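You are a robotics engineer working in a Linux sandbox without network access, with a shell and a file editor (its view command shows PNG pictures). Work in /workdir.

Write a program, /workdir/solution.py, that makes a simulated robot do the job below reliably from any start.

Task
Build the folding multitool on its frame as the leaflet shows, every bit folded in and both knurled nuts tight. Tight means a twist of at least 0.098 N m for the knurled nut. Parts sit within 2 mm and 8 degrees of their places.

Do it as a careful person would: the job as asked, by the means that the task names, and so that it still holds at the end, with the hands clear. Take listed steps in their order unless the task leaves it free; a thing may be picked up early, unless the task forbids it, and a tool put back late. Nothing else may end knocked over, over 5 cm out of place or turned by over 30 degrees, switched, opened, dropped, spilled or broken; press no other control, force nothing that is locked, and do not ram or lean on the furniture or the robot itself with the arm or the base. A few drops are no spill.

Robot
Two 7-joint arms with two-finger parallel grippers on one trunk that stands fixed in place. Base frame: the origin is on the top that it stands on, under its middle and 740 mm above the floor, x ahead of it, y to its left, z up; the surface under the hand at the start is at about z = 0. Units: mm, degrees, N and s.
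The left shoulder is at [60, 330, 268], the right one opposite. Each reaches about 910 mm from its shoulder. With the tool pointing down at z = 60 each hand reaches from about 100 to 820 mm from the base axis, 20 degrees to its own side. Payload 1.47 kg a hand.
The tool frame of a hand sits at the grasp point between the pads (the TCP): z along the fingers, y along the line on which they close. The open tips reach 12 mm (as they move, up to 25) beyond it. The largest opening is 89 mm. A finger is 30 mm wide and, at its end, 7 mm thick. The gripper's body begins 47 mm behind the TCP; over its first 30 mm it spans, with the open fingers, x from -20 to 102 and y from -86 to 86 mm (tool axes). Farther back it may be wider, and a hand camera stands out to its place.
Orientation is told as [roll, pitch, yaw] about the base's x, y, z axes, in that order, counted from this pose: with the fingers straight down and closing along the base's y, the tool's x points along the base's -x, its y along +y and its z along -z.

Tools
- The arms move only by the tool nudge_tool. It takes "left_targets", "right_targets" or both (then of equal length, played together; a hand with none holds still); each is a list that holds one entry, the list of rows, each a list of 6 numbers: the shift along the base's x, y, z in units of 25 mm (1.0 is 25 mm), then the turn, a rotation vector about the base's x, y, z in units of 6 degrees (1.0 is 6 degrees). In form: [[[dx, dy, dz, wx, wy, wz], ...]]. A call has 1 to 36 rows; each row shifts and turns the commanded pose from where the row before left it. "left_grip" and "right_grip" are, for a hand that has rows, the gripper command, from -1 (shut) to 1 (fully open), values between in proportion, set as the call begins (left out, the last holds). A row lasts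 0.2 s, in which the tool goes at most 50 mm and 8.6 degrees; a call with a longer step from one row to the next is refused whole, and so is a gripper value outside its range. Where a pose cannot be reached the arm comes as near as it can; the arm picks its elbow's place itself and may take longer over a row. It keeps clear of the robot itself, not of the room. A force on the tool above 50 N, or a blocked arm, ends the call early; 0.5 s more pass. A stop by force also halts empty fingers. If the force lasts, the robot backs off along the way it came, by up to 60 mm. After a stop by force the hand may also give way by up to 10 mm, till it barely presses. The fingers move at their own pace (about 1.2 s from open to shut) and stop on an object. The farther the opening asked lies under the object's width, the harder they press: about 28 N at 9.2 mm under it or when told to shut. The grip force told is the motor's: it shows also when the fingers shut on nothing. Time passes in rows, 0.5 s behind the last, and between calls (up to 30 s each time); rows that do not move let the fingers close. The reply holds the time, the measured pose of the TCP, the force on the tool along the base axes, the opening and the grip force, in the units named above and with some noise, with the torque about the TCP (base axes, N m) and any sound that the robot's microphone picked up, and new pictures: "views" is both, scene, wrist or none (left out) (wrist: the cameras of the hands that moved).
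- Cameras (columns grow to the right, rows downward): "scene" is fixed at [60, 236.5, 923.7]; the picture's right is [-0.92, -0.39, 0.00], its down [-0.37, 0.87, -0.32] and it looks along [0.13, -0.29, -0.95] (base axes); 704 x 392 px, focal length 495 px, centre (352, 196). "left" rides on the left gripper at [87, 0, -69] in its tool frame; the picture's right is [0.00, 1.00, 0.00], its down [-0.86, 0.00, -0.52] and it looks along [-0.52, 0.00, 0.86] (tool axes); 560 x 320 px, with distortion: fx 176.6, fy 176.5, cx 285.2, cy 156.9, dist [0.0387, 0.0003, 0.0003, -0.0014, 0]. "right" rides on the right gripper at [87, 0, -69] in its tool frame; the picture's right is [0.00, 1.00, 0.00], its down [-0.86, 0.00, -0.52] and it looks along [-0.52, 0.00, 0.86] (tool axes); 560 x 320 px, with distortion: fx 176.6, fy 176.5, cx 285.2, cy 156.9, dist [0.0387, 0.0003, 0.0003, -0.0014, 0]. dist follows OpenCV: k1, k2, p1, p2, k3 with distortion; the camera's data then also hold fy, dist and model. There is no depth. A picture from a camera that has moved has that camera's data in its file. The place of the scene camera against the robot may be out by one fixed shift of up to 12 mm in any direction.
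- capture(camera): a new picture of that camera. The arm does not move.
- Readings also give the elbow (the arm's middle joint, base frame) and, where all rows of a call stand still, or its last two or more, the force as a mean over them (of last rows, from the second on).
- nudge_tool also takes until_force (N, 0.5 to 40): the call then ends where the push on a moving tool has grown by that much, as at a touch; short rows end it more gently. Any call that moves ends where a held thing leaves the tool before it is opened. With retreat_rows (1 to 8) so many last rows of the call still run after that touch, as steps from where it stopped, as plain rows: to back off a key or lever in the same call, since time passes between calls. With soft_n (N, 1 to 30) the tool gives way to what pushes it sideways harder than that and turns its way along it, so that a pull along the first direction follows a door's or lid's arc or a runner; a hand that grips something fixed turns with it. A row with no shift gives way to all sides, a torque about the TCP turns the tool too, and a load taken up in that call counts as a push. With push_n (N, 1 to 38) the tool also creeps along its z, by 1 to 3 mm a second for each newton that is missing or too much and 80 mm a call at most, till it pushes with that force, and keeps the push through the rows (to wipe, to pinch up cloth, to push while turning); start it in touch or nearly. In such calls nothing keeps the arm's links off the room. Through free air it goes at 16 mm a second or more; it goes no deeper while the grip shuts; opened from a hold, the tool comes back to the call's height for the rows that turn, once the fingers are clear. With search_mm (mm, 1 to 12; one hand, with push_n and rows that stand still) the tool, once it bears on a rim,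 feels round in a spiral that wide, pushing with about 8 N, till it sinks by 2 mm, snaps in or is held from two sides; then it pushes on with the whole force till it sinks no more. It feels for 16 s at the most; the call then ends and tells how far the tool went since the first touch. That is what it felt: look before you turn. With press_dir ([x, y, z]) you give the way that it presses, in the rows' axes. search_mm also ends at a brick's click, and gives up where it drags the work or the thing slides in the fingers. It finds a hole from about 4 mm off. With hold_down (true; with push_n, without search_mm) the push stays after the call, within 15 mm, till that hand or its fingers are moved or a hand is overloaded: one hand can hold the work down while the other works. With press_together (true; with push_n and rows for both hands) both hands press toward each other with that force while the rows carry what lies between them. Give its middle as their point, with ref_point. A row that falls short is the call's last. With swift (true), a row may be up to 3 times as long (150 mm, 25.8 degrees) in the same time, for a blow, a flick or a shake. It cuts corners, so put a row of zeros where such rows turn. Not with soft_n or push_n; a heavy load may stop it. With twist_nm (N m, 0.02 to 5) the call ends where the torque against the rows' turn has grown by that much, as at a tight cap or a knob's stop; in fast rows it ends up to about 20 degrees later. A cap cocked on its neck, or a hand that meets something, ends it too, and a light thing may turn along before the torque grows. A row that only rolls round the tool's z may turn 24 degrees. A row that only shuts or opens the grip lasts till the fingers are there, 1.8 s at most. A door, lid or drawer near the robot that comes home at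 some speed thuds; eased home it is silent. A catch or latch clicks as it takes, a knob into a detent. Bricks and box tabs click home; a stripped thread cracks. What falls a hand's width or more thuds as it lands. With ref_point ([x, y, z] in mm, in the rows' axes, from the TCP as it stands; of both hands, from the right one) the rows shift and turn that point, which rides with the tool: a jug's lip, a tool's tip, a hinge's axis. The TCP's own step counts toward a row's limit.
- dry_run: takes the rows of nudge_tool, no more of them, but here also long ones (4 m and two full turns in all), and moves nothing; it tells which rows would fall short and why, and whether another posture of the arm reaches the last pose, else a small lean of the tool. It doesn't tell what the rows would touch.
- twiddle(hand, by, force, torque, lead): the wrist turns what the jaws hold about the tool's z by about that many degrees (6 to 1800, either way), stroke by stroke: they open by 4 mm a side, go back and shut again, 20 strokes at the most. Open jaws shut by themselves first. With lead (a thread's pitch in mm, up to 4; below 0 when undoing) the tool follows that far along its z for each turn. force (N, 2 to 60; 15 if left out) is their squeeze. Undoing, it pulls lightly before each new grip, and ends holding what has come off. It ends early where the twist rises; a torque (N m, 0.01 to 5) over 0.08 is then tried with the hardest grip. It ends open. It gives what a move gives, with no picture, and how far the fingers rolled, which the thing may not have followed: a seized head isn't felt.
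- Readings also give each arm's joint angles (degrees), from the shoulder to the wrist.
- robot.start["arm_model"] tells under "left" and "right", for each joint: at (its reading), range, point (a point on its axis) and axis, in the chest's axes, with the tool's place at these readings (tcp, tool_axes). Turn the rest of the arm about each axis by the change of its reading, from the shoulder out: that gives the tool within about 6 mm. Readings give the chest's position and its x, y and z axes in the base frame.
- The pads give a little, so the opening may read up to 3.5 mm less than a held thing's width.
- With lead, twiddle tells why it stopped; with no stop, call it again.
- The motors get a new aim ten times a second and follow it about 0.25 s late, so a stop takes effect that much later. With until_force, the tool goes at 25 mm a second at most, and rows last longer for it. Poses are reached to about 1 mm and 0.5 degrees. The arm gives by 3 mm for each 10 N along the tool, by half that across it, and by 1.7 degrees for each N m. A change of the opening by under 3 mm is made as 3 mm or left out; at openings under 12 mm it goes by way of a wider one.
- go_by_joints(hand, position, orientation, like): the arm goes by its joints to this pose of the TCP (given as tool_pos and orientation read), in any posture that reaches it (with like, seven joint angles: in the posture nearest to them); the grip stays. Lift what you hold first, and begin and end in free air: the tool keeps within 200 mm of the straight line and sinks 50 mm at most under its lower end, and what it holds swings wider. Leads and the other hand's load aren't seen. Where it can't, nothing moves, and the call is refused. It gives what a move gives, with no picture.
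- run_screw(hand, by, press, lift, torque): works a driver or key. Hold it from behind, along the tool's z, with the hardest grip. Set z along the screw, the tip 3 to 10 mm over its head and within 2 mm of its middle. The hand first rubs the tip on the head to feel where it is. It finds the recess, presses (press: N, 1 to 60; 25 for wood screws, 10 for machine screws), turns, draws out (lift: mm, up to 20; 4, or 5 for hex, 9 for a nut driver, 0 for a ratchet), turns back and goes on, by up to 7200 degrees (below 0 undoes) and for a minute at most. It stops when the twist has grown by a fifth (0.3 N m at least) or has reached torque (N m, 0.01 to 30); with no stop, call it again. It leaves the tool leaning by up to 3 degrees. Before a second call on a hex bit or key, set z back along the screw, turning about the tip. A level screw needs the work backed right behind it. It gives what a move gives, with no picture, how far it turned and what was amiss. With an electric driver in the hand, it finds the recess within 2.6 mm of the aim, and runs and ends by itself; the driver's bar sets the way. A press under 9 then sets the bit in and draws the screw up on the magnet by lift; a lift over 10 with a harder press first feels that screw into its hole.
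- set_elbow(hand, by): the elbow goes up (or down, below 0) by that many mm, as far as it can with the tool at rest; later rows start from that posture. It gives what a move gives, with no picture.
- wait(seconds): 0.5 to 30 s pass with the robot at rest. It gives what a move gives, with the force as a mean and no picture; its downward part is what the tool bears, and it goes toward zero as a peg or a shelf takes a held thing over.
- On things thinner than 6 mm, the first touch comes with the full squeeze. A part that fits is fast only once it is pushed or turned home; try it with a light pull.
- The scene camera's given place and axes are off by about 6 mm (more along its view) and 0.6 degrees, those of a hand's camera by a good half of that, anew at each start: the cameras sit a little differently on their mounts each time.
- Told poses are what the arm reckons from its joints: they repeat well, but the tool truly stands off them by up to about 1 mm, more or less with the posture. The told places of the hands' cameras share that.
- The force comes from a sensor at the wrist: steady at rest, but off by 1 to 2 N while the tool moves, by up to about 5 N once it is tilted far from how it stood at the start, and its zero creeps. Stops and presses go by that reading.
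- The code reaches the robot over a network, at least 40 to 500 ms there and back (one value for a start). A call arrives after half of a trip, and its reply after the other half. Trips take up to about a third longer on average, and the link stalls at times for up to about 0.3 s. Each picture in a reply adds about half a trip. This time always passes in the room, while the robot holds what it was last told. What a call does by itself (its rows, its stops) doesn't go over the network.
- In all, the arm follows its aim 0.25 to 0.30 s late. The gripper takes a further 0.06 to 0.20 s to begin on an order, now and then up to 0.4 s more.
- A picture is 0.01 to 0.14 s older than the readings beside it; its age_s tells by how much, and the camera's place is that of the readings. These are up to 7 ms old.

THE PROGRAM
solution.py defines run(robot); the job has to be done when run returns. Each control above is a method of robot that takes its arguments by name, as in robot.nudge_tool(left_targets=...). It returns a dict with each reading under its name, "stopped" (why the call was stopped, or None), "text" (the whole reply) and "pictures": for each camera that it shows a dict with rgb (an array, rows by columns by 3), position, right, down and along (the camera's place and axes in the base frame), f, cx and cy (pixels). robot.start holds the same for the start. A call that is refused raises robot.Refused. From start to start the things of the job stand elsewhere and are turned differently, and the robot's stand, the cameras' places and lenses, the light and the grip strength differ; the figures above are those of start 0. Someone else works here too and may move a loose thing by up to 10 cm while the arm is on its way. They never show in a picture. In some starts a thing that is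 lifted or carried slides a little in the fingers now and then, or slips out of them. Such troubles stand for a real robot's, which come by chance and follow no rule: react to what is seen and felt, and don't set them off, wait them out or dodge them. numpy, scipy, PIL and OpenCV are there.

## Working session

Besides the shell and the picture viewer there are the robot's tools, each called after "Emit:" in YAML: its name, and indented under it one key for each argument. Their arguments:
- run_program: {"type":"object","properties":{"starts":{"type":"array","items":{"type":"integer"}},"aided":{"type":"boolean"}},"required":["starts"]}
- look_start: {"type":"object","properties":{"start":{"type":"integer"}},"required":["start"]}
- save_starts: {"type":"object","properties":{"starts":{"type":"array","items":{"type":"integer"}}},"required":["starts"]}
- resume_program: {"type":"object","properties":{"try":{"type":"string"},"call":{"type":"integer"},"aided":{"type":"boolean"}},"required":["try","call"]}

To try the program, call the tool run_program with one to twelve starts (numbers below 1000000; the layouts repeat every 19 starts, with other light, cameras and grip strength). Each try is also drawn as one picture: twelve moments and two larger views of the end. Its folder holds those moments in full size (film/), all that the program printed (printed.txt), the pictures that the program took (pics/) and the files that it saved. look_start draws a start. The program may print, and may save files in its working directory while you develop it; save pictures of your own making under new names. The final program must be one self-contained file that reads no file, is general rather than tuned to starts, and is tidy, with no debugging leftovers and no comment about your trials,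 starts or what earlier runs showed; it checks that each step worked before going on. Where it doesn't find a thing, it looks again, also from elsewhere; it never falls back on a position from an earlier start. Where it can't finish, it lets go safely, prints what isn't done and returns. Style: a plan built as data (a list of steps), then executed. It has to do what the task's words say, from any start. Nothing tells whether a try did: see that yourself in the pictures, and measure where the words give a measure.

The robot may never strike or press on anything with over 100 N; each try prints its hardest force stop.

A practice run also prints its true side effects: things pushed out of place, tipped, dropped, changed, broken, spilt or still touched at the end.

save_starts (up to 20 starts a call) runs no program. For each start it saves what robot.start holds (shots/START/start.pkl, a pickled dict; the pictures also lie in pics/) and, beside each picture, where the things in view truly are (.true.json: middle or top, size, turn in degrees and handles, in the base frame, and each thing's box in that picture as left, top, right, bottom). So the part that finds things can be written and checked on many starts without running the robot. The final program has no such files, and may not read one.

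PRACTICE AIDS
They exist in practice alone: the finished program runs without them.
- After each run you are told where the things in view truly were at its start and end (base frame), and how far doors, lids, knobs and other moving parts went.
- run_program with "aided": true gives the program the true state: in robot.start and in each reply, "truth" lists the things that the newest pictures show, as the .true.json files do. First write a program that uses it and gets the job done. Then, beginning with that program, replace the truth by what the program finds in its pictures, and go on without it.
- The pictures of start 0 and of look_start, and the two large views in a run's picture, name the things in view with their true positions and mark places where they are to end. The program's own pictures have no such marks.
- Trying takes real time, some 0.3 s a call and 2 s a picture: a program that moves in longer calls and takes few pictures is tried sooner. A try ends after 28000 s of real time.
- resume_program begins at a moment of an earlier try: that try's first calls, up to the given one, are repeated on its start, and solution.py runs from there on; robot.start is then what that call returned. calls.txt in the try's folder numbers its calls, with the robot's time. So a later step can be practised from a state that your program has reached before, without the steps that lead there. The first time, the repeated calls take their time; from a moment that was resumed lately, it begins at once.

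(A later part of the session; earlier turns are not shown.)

View /workdir/v/a.png

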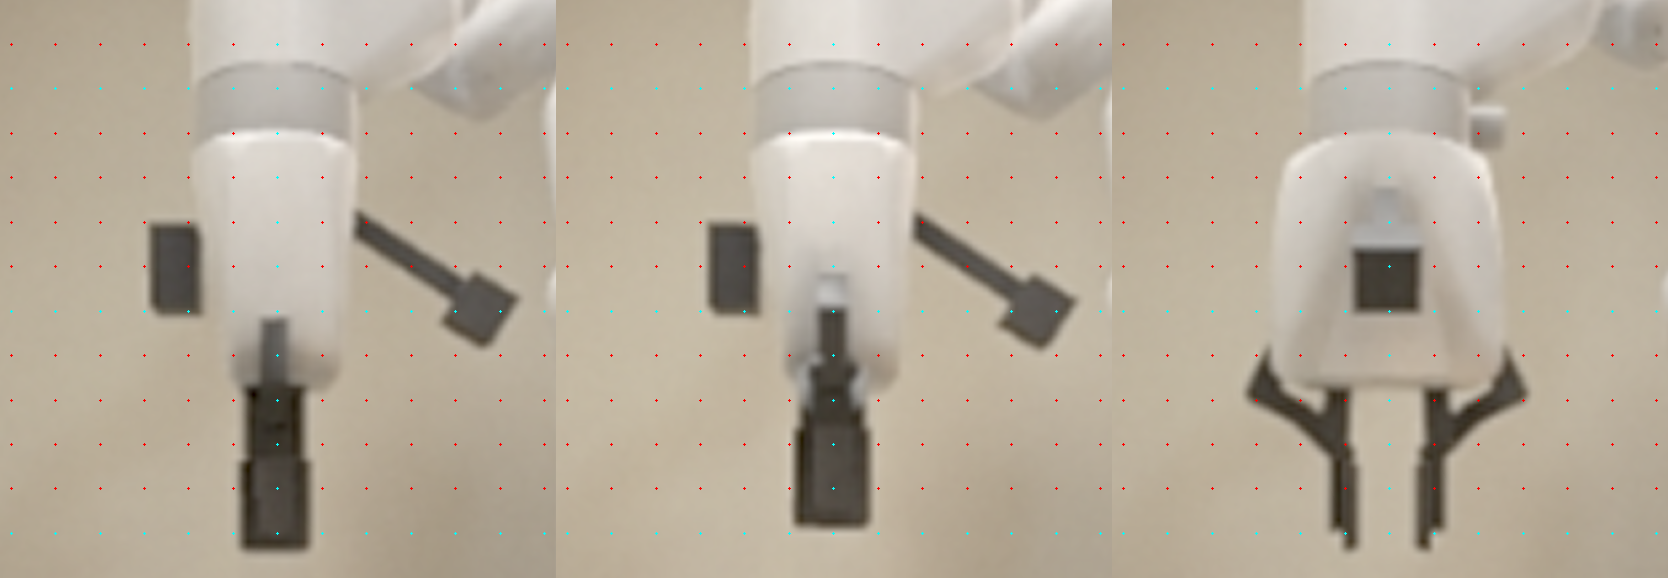

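```bash
cd /workdir; ls -la . src dev; cat src/10_base.py; cat src/30_view.py
```

```text
.:
total 44
drwxr-xr-x  9 agent agent 4096 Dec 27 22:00 .
drwxr-xr-x 22 root  root  4096 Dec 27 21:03 ..
drwxr-xr-x  2 agent agent 4096 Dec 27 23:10 dev
drwxr-xr-x  2 agent agent 4096 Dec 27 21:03 pics
drwxr-xr-x 37 agent agent 4096 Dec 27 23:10 runs
drwxr-xr-x 21 agent agent 4096 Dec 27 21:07 shots
-rw-r--r--  1 agent agent 5192 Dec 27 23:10 solution.py
drwxr-xr-x  2 agent agent 4096 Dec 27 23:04 src
drwxr-xr-x  3 agent agent 4096 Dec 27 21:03 start0
drwxr-xr-x  2 agent agent 4096 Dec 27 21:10 v

dev:
total 80
drwxr-xr-x 2 agent agent 4096 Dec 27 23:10 .
drwxr-xr-x 9 agent agent 4096 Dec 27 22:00 ..
-rw-r--r-- 1 agent agent 4677 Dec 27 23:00 arm0.py
-rw-r--r-- 1 agent agent 1394 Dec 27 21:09 base0.py
-rw-r--r-- 1 agent agent 2429 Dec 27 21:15 base1.py
-rw-r--r-- 1 agent agent 5192 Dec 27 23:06 cal.pkl
-rw-r--r-- 1 agent agent  663 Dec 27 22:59 crop.py
-rw-r--r-- 1 agent agent 2732 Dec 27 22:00 exp1.py
-rw-r--r-- 1 agent agent  908 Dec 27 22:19 exp2.py
-rw-r--r-- 1 agent agent 1554 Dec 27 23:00 exp3.py
-rw-r--r-- 1 agent agent  515 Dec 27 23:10 exp4.py
-rw-r--r-- 1 agent agent 1392 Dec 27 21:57 leaf.py
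-rw-r--r-- 1 agent agent  594 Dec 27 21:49 plan.py
-rw-r--r-- 1 agent agent  617 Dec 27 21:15 sheet.py
-rw-r--r-- 1 agent agent 2179 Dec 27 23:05 t_cal.py
-rw-r--r-- 1 agent agent 2595 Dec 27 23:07 t_col.py
-rw-r--r-- 1 agent agent  741 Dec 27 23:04 t_dim.py
-rw-r--r-- 1 agent agent  419 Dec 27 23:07 t_post.py

src:
total 20
drwxr-xr-x 2 agent agent 4096 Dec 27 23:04 .
drwxr-xr-x 9 agent agent 4096 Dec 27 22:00 ..
-rw-r--r-- 1 agent agent 1883 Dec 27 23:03 10_base.py
-rw-r--r-- 1 agent agent 8021 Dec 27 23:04 30_view.py
import cv2
import numpy as np
from scipy.optimize import least_squares
from scipy.spatial.transform import Rotation

# Lengths are in mm, angles in degrees, places in the robot's base frame.
UP = np.array([0.0, 0.0, 1.0])


# ---------------------------------------------------------------- geometry

def turn(vector):
    return Rotation.from_rotvec(np.array(vector, float), degrees=True).as_matrix()


def rotvec(matrix):
    return Rotation.from_matrix(matrix).as_rotvec(degrees=True)


def wrap(angle, period=360.0):
    return (angle + period / 2) % period - period / 2


def heading(yaw):
    return np.array([np.cos(np.radians(yaw)), np.sin(np.radians(yaw)), 0.0])


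def bearing(vector):
    return float(np.degrees(np.arctan2(vector[1], vector[0])))


def apart(a, b):
    """Distance between places, seen from above."""
    return np.linalg.norm((np.asarray(a) - np.asarray(b))[..., :2], axis=-1)


def lifted(place, z):
    return np.array([place[0], place[1], z], float)


class Frame:
    """A place and an attitude."""

    def __init__(self, origin, axes):
        self.origin, self.axes = np.array(origin, float), axes

    @classmethod
    def level(cls, origin, yaw):
        return cls(origin, turn(UP * yaw))

    @property
    def yaw(self):
        return bearing(self.axes[:, 0])

    def outer(self, points):
        return self.origin + np.asarray(points, float) @ self.axes.T

    def inner(self, points):
        return (np.asarray(points, float) - self.origin) @ self.axes

    def moved(self, by):
        """Shifted by by[:3] and turned by by[3:], both in the frame's own axes."""
        return Frame(self.outer(by[:3]), self.axes @ turn(by[3:]))

    def carrying(self, other):
        return Frame(self.outer(other.origin), self.axes @ other.axes)

    def seeing(self, other):
        return Frame(self.inner(other.origin), self.axes.T @ other.axes)


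# ---------------------------------------------------------------- pictures and outlines

def sample(image, pixels, method=cv2.INTER_LINEAR):
    pixels = np.asarray(pixels, np.float32)
    grid = pixels if pixels.ndim == 3 else pixels[None]
    values = cv2.remap(image, grid[..., 0], grid[..., 1], method)
    return values if pixels.ndim == 3 else values[0]


class View:
    """One picture with the camera that took it."""

    def __init__(self, picture, mount):
        self.rgb = np.asarray(picture['rgb'], np.float32)
        axes = np.array([picture[key] for key in ('right', 'down', 'along')], float).T
        self.told = Frame(picture['position'], Rotation.from_matrix(axes).as_matrix())
        self.camera = self.told.moved(mount)
        self.focal = np.array([picture['f'], picture.get('fy', picture['f'])])
        self.centre = np.array([picture['cx'], picture['cy']])
        self.lens = np.zeros(5) if picture.get('dist') is None else picture['dist']
        smooth = cv2.GaussianBlur(self.rgb, (0, 0), 0.6)
        self.du = cv2.Scharr(smooth, -1, 1, 0) / 32
        self.dv = cv2.Scharr(smooth, -1, 0, 1) / 32
        uu, vv, uv = ((a * b).sum(2) for a, b in ((self.du, self.du), (self.dv, self.dv), (self.du, self.dv)))
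        self.grain = np.sqrt(np.percentile(uu + vv, 40)) + 0.7
        self.sway = np.dstack([uu - vv, 2 * uv]) / (uu + vv + (2.5 * self.grain) ** 2)[..., None]

    def project(self, points):
        local = self.camera.inner(points)
        depth = np.maximum(local[..., 2], 1.0)
        x, y = local[..., 0] / depth, local[..., 1] / depth
        k1, k2, p1, p2, k3 = self.lens
        r = np.minimum(x * x + y * y, 9.0)
        gain = 1 + r * (k1 + r * (k2 + r * k3))
        bent = np.stack([x * gain + 2 * p1 * x * y + p2 * (r + 2 * x * x),
                         y * gain + 2 * p2 * x * y + p1 * (r + 2 * y * y)], -1)
        return np.where((local[..., 2:] > 1) & (r[..., None] < 4), self.centre + self.focal * bent, -999.0)

    def shows(self, pixels, margin=3):
        return ((pixels > margin) & (pixels < np.array(self.rgb.shape[1::-1]) - 1 - margin)).all(-1)

    def edges(self, points, tangents):
        """Pixels and normals of edge points."""
        pixels = self.project(points)
        along = self.project(points + 0.1 * tangents) - pixels
        along /= np.maximum(np.linalg.norm(along, axis=-1, keepdims=True), 1e-9)
        return pixels, along[..., ::-1] * [1, -1]

    def agreement(self, pixels, normals):
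        """Per edge point: 1 where the picture has an edge that runs the same way, about 0 in clutter."""
        sway = sample(self.sway, pixels)
        return sway[..., 0] * (normals[..., 0] ** 2 - normals[..., 1] ** 2) + sway[..., 1] * 2 * normals.prod(-1)

    def snap(self, pixels, normals, reach):
        """The picture's edges next to edge points, and the trust in each."""
        steps = np.arange(-reach - 0.5, reach + 0.6, 0.25)
        line = pixels[:, None] + steps[:, None] * normals[:, None]
        du, dv = (sample(image, line, cv2.INTER_CUBIC) for image in (self.du, self.dv))
        slope = np.linalg.norm(du * normals[:, None, :1] + dv * normals[:, None, 1:], axis=2)
        before, middle, after = slope[:, :-4], slope[:, 2:-2], slope[:, 4:]
        crest = (middle >= slope[:, 1:-3]) & (middle >= slope[:, 3:-1])
        merit = crest * middle * np.exp(-(steps[2:-2] / reach) ** 2)
        best = np.arange(len(pixels)), merit.argmax(1)
        bend = np.minimum(before[best] - 2 * middle[best] + after[best], -1e-6)
        offset = steps[2:-2][best[1]] + np.clip(0.25 * (before[best] - after[best]) / bend, -0.3, 0.3)
        found = pixels + offset[:, None] * normals
        trust = (merit[best] > 0) * self.shows(pixels) * np.clip(self.agreement(found, normals), 0, 1)
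        return found, trust


class Outline:
    """The upright walls of a thing: points on their top edges, outward normals and heights."""

    def __init__(self, *pieces):
        self.points, self.normals, self.heights = (np.concatenate(column) for column in zip(*pieces))

    def seen(self, frame, view):
        """Points and tangents of the contour in a view: of a wall that faces the camera, its foot."""
        facing = ((frame.inner(view.camera.origin) - self.points) * self.normals).sum(1) > 0
        points = self.points - np.outer(facing * self.heights, UP)
        return frame.outer(points), np.cross(UP, self.normals) @ frame.axes.T


def arc(x, radius, height, start=0.0, end=360.0, z=0.0):
    count = max(4, int(abs(radius) * np.radians(end - start) / 0.7))
    rays = np.array([heading(start + (end - start) * (i + 0.5) / count) for i in range(count)])
    return [x, 0, z] + abs(radius) * rays, np.sign(radius) * rays, np.full(count, float(height))


def wall(a, b, height, z=0.0, spacing=1.0):
    """A straight wall whose outside is on the right on the way from a to b."""
    a, b = lifted(a, z), lifted(b, z)
    count = max(2, int(apart(a, b) / spacing))
    normal = np.cross(b - a, UP) / apart(a, b)
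    return a + np.outer((np.arange(count) + 0.5) / count, b - a), np.tile(normal, (count, 1)), np.full(count, float(height))


def flanks(start, end, half, height, z=0.0, spacing=1.0):
    return wall((start, -half), (end, -half), height, z, spacing), wall((end, half), (start, half), height, z, spacing)


def agreement(outline, frame, view):
    pixels, normals = view.edges(*outline.seen(frame, view))
    shown = view.shows(pixels)
    return float(view.agreement(pixels, normals)[shown].sum() / max(shown.sum(), 0.5 * len(shown)))


def search(outline, frame, view, reach, step=1.0, turns=(0.0,)):
    """The frame within reach (in its own plane) at which the outline agrees best with the picture."""
    span = np.arange(-reach, reach + 1e-6, step)
    shifts = np.array([(x, y, 0.0) for x in span for y in span if np.hypot(x, y) <= reach + step]) @ frame.axes.T
    best = -1.0, frame
    for angle in turns:
        turned = frame.moved([0, 0, 0, 0, 0, angle])
        points, tangents = (column[::2] for column in outline.seen(turned, view))
        pixels, normals = view.edges(points + shifts[:, None], tangents)
        shown = view.shows(pixels)
        scores = (view.agreement(pixels, normals) * shown).sum(1) / np.maximum(shown.sum(1), 0.5 * len(points))
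        if scores.max() > best[0]:
            best = scores.max(), Frame(frame.origin + shifts[scores.argmax()], turned.axes)
    return best[1]


def adjust(contours, start, spread, reaches=(2.5, 1.5, 1.0, 1.0)):
    """Fit parameters so that contours(parameters), a list of (view, points, tangents), lie on the pictures' edges."""
    values = np.array(start, float)
    for reach in reaches:
        marks = []
        for view, points, tangents in contours(values):
            pixels, normals = view.edges(points, tangents)
            marks.append((normals, *view.snap(pixels, normals, reach)))

        def misses(trial):
            parts = [((view.project(points) - found) * normals).sum(1).clip(-9, 9) * trust
                     for (view, points, _), (normals, found, trust) in zip(contours(trial), marks)]
            return np.concatenate(parts + [0.3 * (trial - start) / spread])

        values = least_squares(misses, values, loss='soft_l1', f_scale=0.2 * reach, diff_step=None, max_nfev=8).x
    return values


def fit(outline, frame, views, free=(0, 1, 5)):
    """The frame, changed in the free ones of its three shifts and three turns, that suits the pictures best."""
    free = list(free)
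    local = [(view, frame.inner(points), tangents @ frame.axes)
             for view in views for points, tangents in [outline.seen(frame, view)]]

    def placed(values):
        by = np.zeros(6)
        by[free] = values
        return frame.moved(by)

    def contours(values):
        trial = placed(values)
        return [(view, trial.outer(points), tangents @ trial.axes.T) for view, points, tangents in local]

    return placed(adjust(contours, np.zeros(len(free)), np.array([3, 3, 3, 10, 10, 10.0])[free]))
```

```bash
cd /workdir; cat dev/arm0.py; cat dev/t_cal.py; cat dev/crop.py; cat dev/t_dim.py
```

```text
import cv2
import numpy as np
import pickle
from scipy.spatial.transform import Rotation

TIP = 25.2
DOWN = np.diag([-1.0, 1.0, -1.0])
UP = np.array([0.0, 0.0, 1.0])

def turn(vector):
    return Rotation.from_rotvec(np.asarray(vector, float), degrees=True).as_matrix()
def rotvec(matrix):
    return Rotation.from_matrix(matrix).as_rotvec(degrees=True)
def wrap(angle, period=360.0):
    return (angle + period / 2) % period - period / 2
def heading(yaw):
    return np.array([np.cos(np.radians(yaw)), np.sin(np.radians(yaw)), 0.0])

class Pose:
    def __init__(self, tip, yaw, lean=(0.0, 0.0, 0.0)):
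        self.tip, self.yaw, self.lean = np.array(tip, float), float(yaw), np.array(lean, float)
        self.axes = turn(self.lean) @ turn(UP * self.yaw) @ DOWN
        self.tcp = self.tip - TIP * self.axes[:, 2]
    def shifted(self, by): return Pose(self.tip + by, self.yaw, self.lean)
    def at_height(self, z): return self.shifted(UP * (z - self.tip[2]))
    def toward(self, other, share):
        return Pose(*(a + (b - a) * share for a, b in ((self.tip, other.tip), (self.yaw, other.yaw), (self.lean, other.lean))))
    def to_base(self, point): return self.tip + np.asarray(point) @ self.axes.T
    def to_hand(self, point): return (np.asarray(point) - self.tip) @ self.axes

def rows_through(poses, step, swing):
    rows = []
    for a, b in zip(poses, poses[1:]):
        angle = abs(b.yaw - a.yaw) + np.linalg.norm(b.lean - a.lean)
        count = int(max(1, np.ceil(np.linalg.norm(b.tip - a.tip) / step), np.ceil(angle / swing)))
        way = [a.toward(b, i / count) for i in range(count + 1)]
        rows += [[*map(float, (q.tcp - p.tcp) / 25), *map(float, rotvec(q.axes @ p.axes.T) / 6)] for p, q in zip(way, way[1:])]
    return rows

class Hand:
    def __init__(self, robot, name):
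        self.robot, self.name, self.side = robot, name, 1 if name == 'left' else -1
        self.pose = Pose([0,0,0], 0)
        self.read(robot.start)
    def read(self, reply, yaw=None):
        self.reply = reply
        axes = Rotation.from_euler('xyz', reply[self.name + '_orientation'], degrees=True).as_matrix()
        normal = np.cross(UP, axes[:, 2]); size = np.linalg.norm(normal)
        lean = normal / max(size, 1e-9) * np.degrees(np.arctan2(size, axes[2, 2]))
        tcp = np.array(reply[self.name + '_tool_pos'])
        near = self.side * (reply[self.name + '_joint angles'][6] + 170) + np.degrees(np.arctan2(tcp[1] - 330 * self.side, tcp[0] - 60))
        yaw = near + wrap(rotvec(turn(-lean) @ axes)[2] - near)
        self.pose = Pose(np.array(reply[self.name + '_tool_pos']) - TIP * axes[:, 2], yaw, lean)
        self.gap = reply[self.name + '_finger_gap']
        self.force = np.array(reply[self.name + '_wrist_force'])
        return reply.get('stopped')
    def move(self, *poses, step=40.0, swing=8.0, gap=None, still=0, **options):
        rows = rows_through([self.pose, *poses], step, swing) + [[0.0] * 6] * still
        if gap is not None:
            options[self.name + '_grip'] = float(np.clip((gap + 0.6) / 45 - 1, -1, 1))
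        for i in range(0, len(rows), 20):
            part = rows[i:i + 20]
            yaw = self.pose.yaw + 6 * sum(row[5] for row in part)
            stopped = self.read(self.robot.nudge_tool(**{self.name + '_targets': [part]}, **options), yaw)
            if stopped: return stopped
    def grip(self, gap): return self.move(gap=gap, still=1)
    def can(self, *poses):
        t = self.robot.dry_run(**{self.name + '_targets': [rows_through([self.pose, *poses], 400, 90)]})['text']
        return t
    def settle(self, pose, point=(0,0,0), tol=0.25):
        goal = pose.to_base(point)
        self.move(pose.shifted(UP*2))
        for i in range(5):
            miss = goal - self.pose.to_base(point)
            if np.hypot(*miss[:2]) < tol: break
            rise = -1.0 if miss[2] < -0.5 else 1.0
            self.move(self.pose.shifted([0.7 * miss[0], 0.7 * miss[1], rise]))
        return i
    def rep(s,m=''):
        l=s.reply;h=s.name
        print(h,m,'tip',np.round(s.pose.tip,1),'yaw %.1f'%s.pose.yaw,np.round(s.pose.lean[:2],1),'F',l[h+'_wrist_force'],'M',l[h+'_moment'],'gap',s.gap,l[h+'_grip_force'],'t',l['t'],'J',np.round(l[h+'_joint angles']).astype(int),(l.get('stopped') or '')[:70],[x for x in l['text'].split('\n') if 'sound' in x or 'hear' in x],file=LOG,flush=True)
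    def shot(s,name,**extra):
        r=s.robot.capture(camera=s.name); r['state']={k:v for k,v in s.reply.items() if k!='pictures'}; r.update(extra)
        pickle.dump(r,open(name+'.pkl','wb')); return r
LOG=open('log.txt','w')
def tr(reply,name): return [t for t in reply.get('truth',[]) if name in t['name']]
import sys,glob,pickle,time
sys.path.insert(0,'dev')
exec(open('src/10_base.py').read()+open('src/30_view.py').read())
from crop import load,crop,sheet
np.set_printoptions(precision=2,suppress=True,linewidth=170)
def box(L,W,h): return (*flanks(-L+1.5,L-1.5,W,h,spacing=2), wall((L,-W+1.5),(L,W-1.5),h,spacing=1), wall((-L,W-1.5),(-L,-W+1.5),h,spacing=1))
HOLD=Outline(*box(59.9,19.85,0))
def calib(views,F,extra=False):
    H0=Frame.level([*F,29],90)
    fs=[]
    for v in views:
        c=[search(HOLD,H0.moved([0,0,dz,0,0,0]),v,13) for dz in(-10,-5,0,5,10)]
        f=max(c,key=lambda f:agreement(HOLD,f,v)); fs.append(fit(HOLD,f,[v],(0,1,2,5)))
    corners=np.array([[a*50,b*20,0] for a in(-1,1) for b in(-1,1)])
    obs=[v.project(f.outer(corners)) for v,f in zip(views,fs)]
    def setup(x):
        for v in views: v.camera=v.told.moved(x[:6])
        return H0.moved([x[6],x[7],0,0,0,x[8]])
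    spread=np.array([3,3,3,.5,.5,.5,20,20,20]+([2,2] if extra else []))
    def res(x):
        H=setup(x); return np.concatenate([(v.project(H.outer(corners))-o).ravel() for v,o in zip(views,obs)]+[0.3*x/spread])
    x=least_squares(res,np.zeros(len(spread)),loss='soft_l1').x
    def cont(x):
        H=setup(x); out=[]
        for v in views:
            p,t=HOLD.seen(H,v)
            if extra: p=p+(HOLD.normals*[x[9],x[10],0])@H.axes.T
            out.append((v,p,t))
        return out
    x=adjust(cont,x,spread*10,(1.5,1,1))
    H=setup(x)
    return x,H
if __name__=='__main__':
  out={}
  for d in sorted(glob.glob('runs/014_start*'))+sorted(glob.glob('runs/012_start*')):
    for h in('left','right'):
        rs=[load(f) for f in sorted(glob.glob(f'{d}/cal_{h}*.pkl'))]
        F=[t['centre'][:2] for r,_ in rs for t in r['truth'] if 'frame' in t['name']][0]
        views=[View(p,np.zeros(6)) for _,p in rs]
        t=time.time(); x,H=calib(views,F,True)
        dev=np.array([H.seeing(fit(HOLD,H,[v])).origin[:2] for v in views])
        print(d[-7:],h[0],x,'dev',dev[:,0],np.abs(dev[:,1]).max().round(2),'ag %.2f'%min(agreement(HOLD,H,v) for v in views),'%.1fs'%(time.time()-t))
        out[d,h]=(x[:6],H.origin,H.yaw)
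  pickle.dump(out,open('dev/cal.pkl','wb'))
import pickle,cv2,numpy as np,sys
sys.path.insert(0,'/workdir/dev')
from plan import proj
def load(f):
    r=pickle.load(open(f,'rb')); p=list(r['pictures'].values())[0]
    return r,{k:(np.array(v) if k in('position','right','down','along') else v) for k,v in p.items()}
def crop(p,uv,w,h,k):
    M=np.float32([[k,0,-(uv[0]-w/2)*k],[0,k,-(uv[1]-h/2)*k]])
    return cv2.warpAffine(np.ascontiguousarray(p['rgb'][...,::-1]),M,(int(w*k),int(h*k)),flags=cv2.INTER_CUBIC)
def sheet(ims,cols,f='/workdir/v/a.png'):
    ims=list(ims)
    while len(ims)%cols: ims.append(ims[0]*0)
    cv2.imwrite(f,np.vstack([np.hstack(ims[i:i+cols]) for i in range(0,len(ims),cols)]))
import sys; sys.path.insert(0,'dev')
from t_cal import *
def planv(v,c,hx,hy,z,res,grid=10):
    X,Y=np.meshgrid(np.arange(hx,-hx,-res),np.arange(hy,-hy,-res),indexing='ij')
    im=sample(v.rgb,v.project(np.stack([X+c[0],Y+c[1],X*0+z],-1)),cv2.INTER_CUBIC).clip(0,255).astype('u1')[...,::-1].copy()
    if grid:
      for a in range(-200,200,grid):
        for b in range(-200,200,grid): cv2.circle(im,(int((hy-b)/res),int((hx-a)/res)),1,(0,0,255) if a and b else (255,255,0),-1)
    return im
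if __name__=='__main__':
  ims=[]
  for n in ('cal_left2','cal_left3','cal_left4','cal_right0','cal_right3','cal_right5'):
    r,p=load(f'runs/014_start22/{n}.pkl'); v=View(p,np.zeros(6)); ims.append(planv(v,(260,45),35,75,29,0.2))
  sheet(ims,2)
```

```bash
cd /workdir; cat dev/exp1.py; ls runs/014_start19 runs/012_start2; cat runs/014_start19/printed.txt | head -60
```

```text
def park(h):
    h.move(h.pose.at_height(max(h.pose.tip[2],85)),Pose([330,h.side*480,150],h.side*135)); h.rep('park')
def over(xy,yaw,z=76): return Pose([*(np.array(xy)+87*heading(yaw)[:2]),z],yaw)
def pick(h,xy,yaw,z,gap,name,key):
    h.move(h.pose.at_height(max(h.pose.tip[2],76)),over(key,yaw),gap=gap,still=1); h.rep('look '+name); h.shot(name+'_above')
    h.move(Pose([*xy,76],yaw))
    n=h.settle(Pose([*xy,z+8],yaw))
    h.move(h.pose.at_height(z),step=3,until_force=6); h.grip(0); h.rep('grasp %d'%n); h.shot(name+'_grasp')
    h.move(h.pose.shifted(UP*8),step=4); h.move(h.pose.at_height(72))
def place(h,F,xy,yaw,z,gap,name,point=(0,0,0),nut=False):
    h.move(over(F,yaw,72),step=25,still=1); h.rep('stage'); h.shot(name+'_stage')
    h.move(Pose([*xy,70],yaw),step=25)
    n=h.settle(Pose([*xy,66],yaw),point); h.rep('settled %d'%n)
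    if nut: return
    st=h.move(h.pose.at_height(55),step=1,until_force=8); h.rep('enter')
    if st:
        h.shot(name+'_stuck')
        h.move(still=3,push_n=5,search_mm=3); h.rep('search')
    h.move(h.pose.at_height(z),step=3,until_force=8); h.rep('down')
    h.grip(gap); h.move(h.pose.at_height(76),over(F,yaw),still=1); r=h.shot(name+'_after')
    print(name,[(t['centre'],t['yaw'],t['tilt']) for t in tr(r,name.split('_')[0])],file=LOG)
def run(robot):
    L,R=Hand(robot,'left'),Hand(robot,'right')
    F=np.array(tr(robot.start,'frame')[0]['centre'][:2]); nuts=[t['centre'] for t in tr(robot.start,'nut')]
    print(F,nuts)
    park(R)
    for h in (L,R):
        for i,(yaw,z,d) in enumerate([(90,76,87),(180,76,87),(270,76,87),(270,150,30),(180,150,30),(90,150,30),(0,150,30),(0,76,87)]):
            yaw*=h.side
            h.move(Pose([*(F+d*heading(yaw)[:2]),z],yaw),gap=40,still=1); h.rep('cal'); h.shot('cal_%s%d'%(h.name,i))
        h.move(Pose([F[0]+70,F[1]-20,76],90*h.side),Pose([F[0]+70,F[1]-20,15],90*h.side),gap=20)
        h.move(h.pose.at_height(4),step=1,until_force=4); h.rep('touch')
        park(h)
    eyes=dict(blue=(45,245),green=(-10,145),red=(-65,245),purple=(100,145),orange=(-10,245))
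    sp=[(-17,-110),(-17,-155),(-65,-110),(-65,-155),(-65,-200)]
    for k,(n,e) in enumerate(eyes.items()):
        s=1 if k%2==0 else -1; z=29+5*k
        pick(L,F+e+[0,-23],270,20,22,n,F+e)
        place(L,F,F+[0,s*14],270 if s>0 else 90,z+0.3,18,n+'_0',(23,0,0)); park(L)
        pick(R,F+sp[k],-90,20,24,'spacer_%d'%k,F+sp[k])
        place(R,F,F+[0,-37*s],-90,z+0.3,22,'spacer_%d'%k)
        if k<4: park(R)
    pick(R,F+[95,-160],-90,19.5,30,'plate',F+[95,-160])
    place(R,F,F,-90,53,28,'plate_0')
    nut=max(nuts,key=lambda c:c[0])
    pick(R,nut[:2],-45,nut[2]-4,30,'nut',nut[:2])
    place(R,F,F+[0,-37],-90,0,0,'nut_0',nut=True)
    print('MARK')
runs/012_start2:
blue_0_after.pkl
blue_0_stage.pkl
blue_above.pkl
blue_grasp.pkl
cal_left0.pkl
cal_left1.pkl
cal_left2.pkl
cal_left3.pkl
cal_left4.pkl
cal_left5.pkl
cal_left6.pkl
cal_left7.pkl
cal_right0.pkl
cal_right1.pkl
cal_right2.pkl
cal_right3.pkl
cal_right4.pkl
cal_right5.pkl
cal_right6.pkl
cal_right7.pkl
calls.txt
film
film.png
green_0_after.pkl
green_0_stage.pkl
green_above.pkl
green_grasp.pkl
log.txt
nut_0_stage.pkl
nut_above.pkl
nut_grasp.pkl
orange_0_after.pkl
orange_0_stage.pkl
orange_0_stuck.pkl
orange_above.pkl
orange_grasp.pkl
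pics
plate_0_after.pkl
plate_0_stage.pkl
plate_above.pkl
plate_grasp.pkl
printed.txt
purple_0_after.pkl
purple_0_stage.pkl
purple_above.pkl
purple_grasp.pkl
red_0_after.pkl
red_0_stage.pkl
red_above.pkl
red_grasp.pkl
solution.py
spacer_0_above.pkl
spacer_0_after.pkl
spacer_0_grasp.pkl
spacer_0_stage.pkl
spacer_1_above.pkl
spacer_1_after.pkl
spacer_1_grasp.pkl
spacer_1_stage.pkl
spacer_2_above.pkl
spacer_2_after.pkl
spacer_2_grasp.pkl
spacer_2_stage.pkl
spacer_3_above.pkl
spacer_3_after.pkl
spacer_3_grasp.pkl
spacer_3_stage.pkl
spacer_4_above.pkl
spacer_4_after.pkl
spacer_4_grasp.pkl
spacer_4_stage.pkl
spacer_4_stuck.pkl

runs/014_start19:
cal_left0.pkl
cal_left1.pkl
cal_left2.pkl
cal_left3.pkl
cal_left4.pkl
cal_left5.pkl
cal_left6.pkl
cal_right0.pkl
cal_right1.pkl
cal_right2.pkl
cal_right3.pkl
cal_right4.pkl
cal_right5.pkl
cal_right6.pkl
calls.txt
film
film.png
green.pkl
log.txt
nut0.pkl
nut1.pkl
orange.pkl
pics
plate.pkl
printed.txt
purple.pkl
solution.py
spacers.pkl
svL0.pkl
svL1.pkl
svR0.pkl
svR1.pkl
svR2.pkl
```

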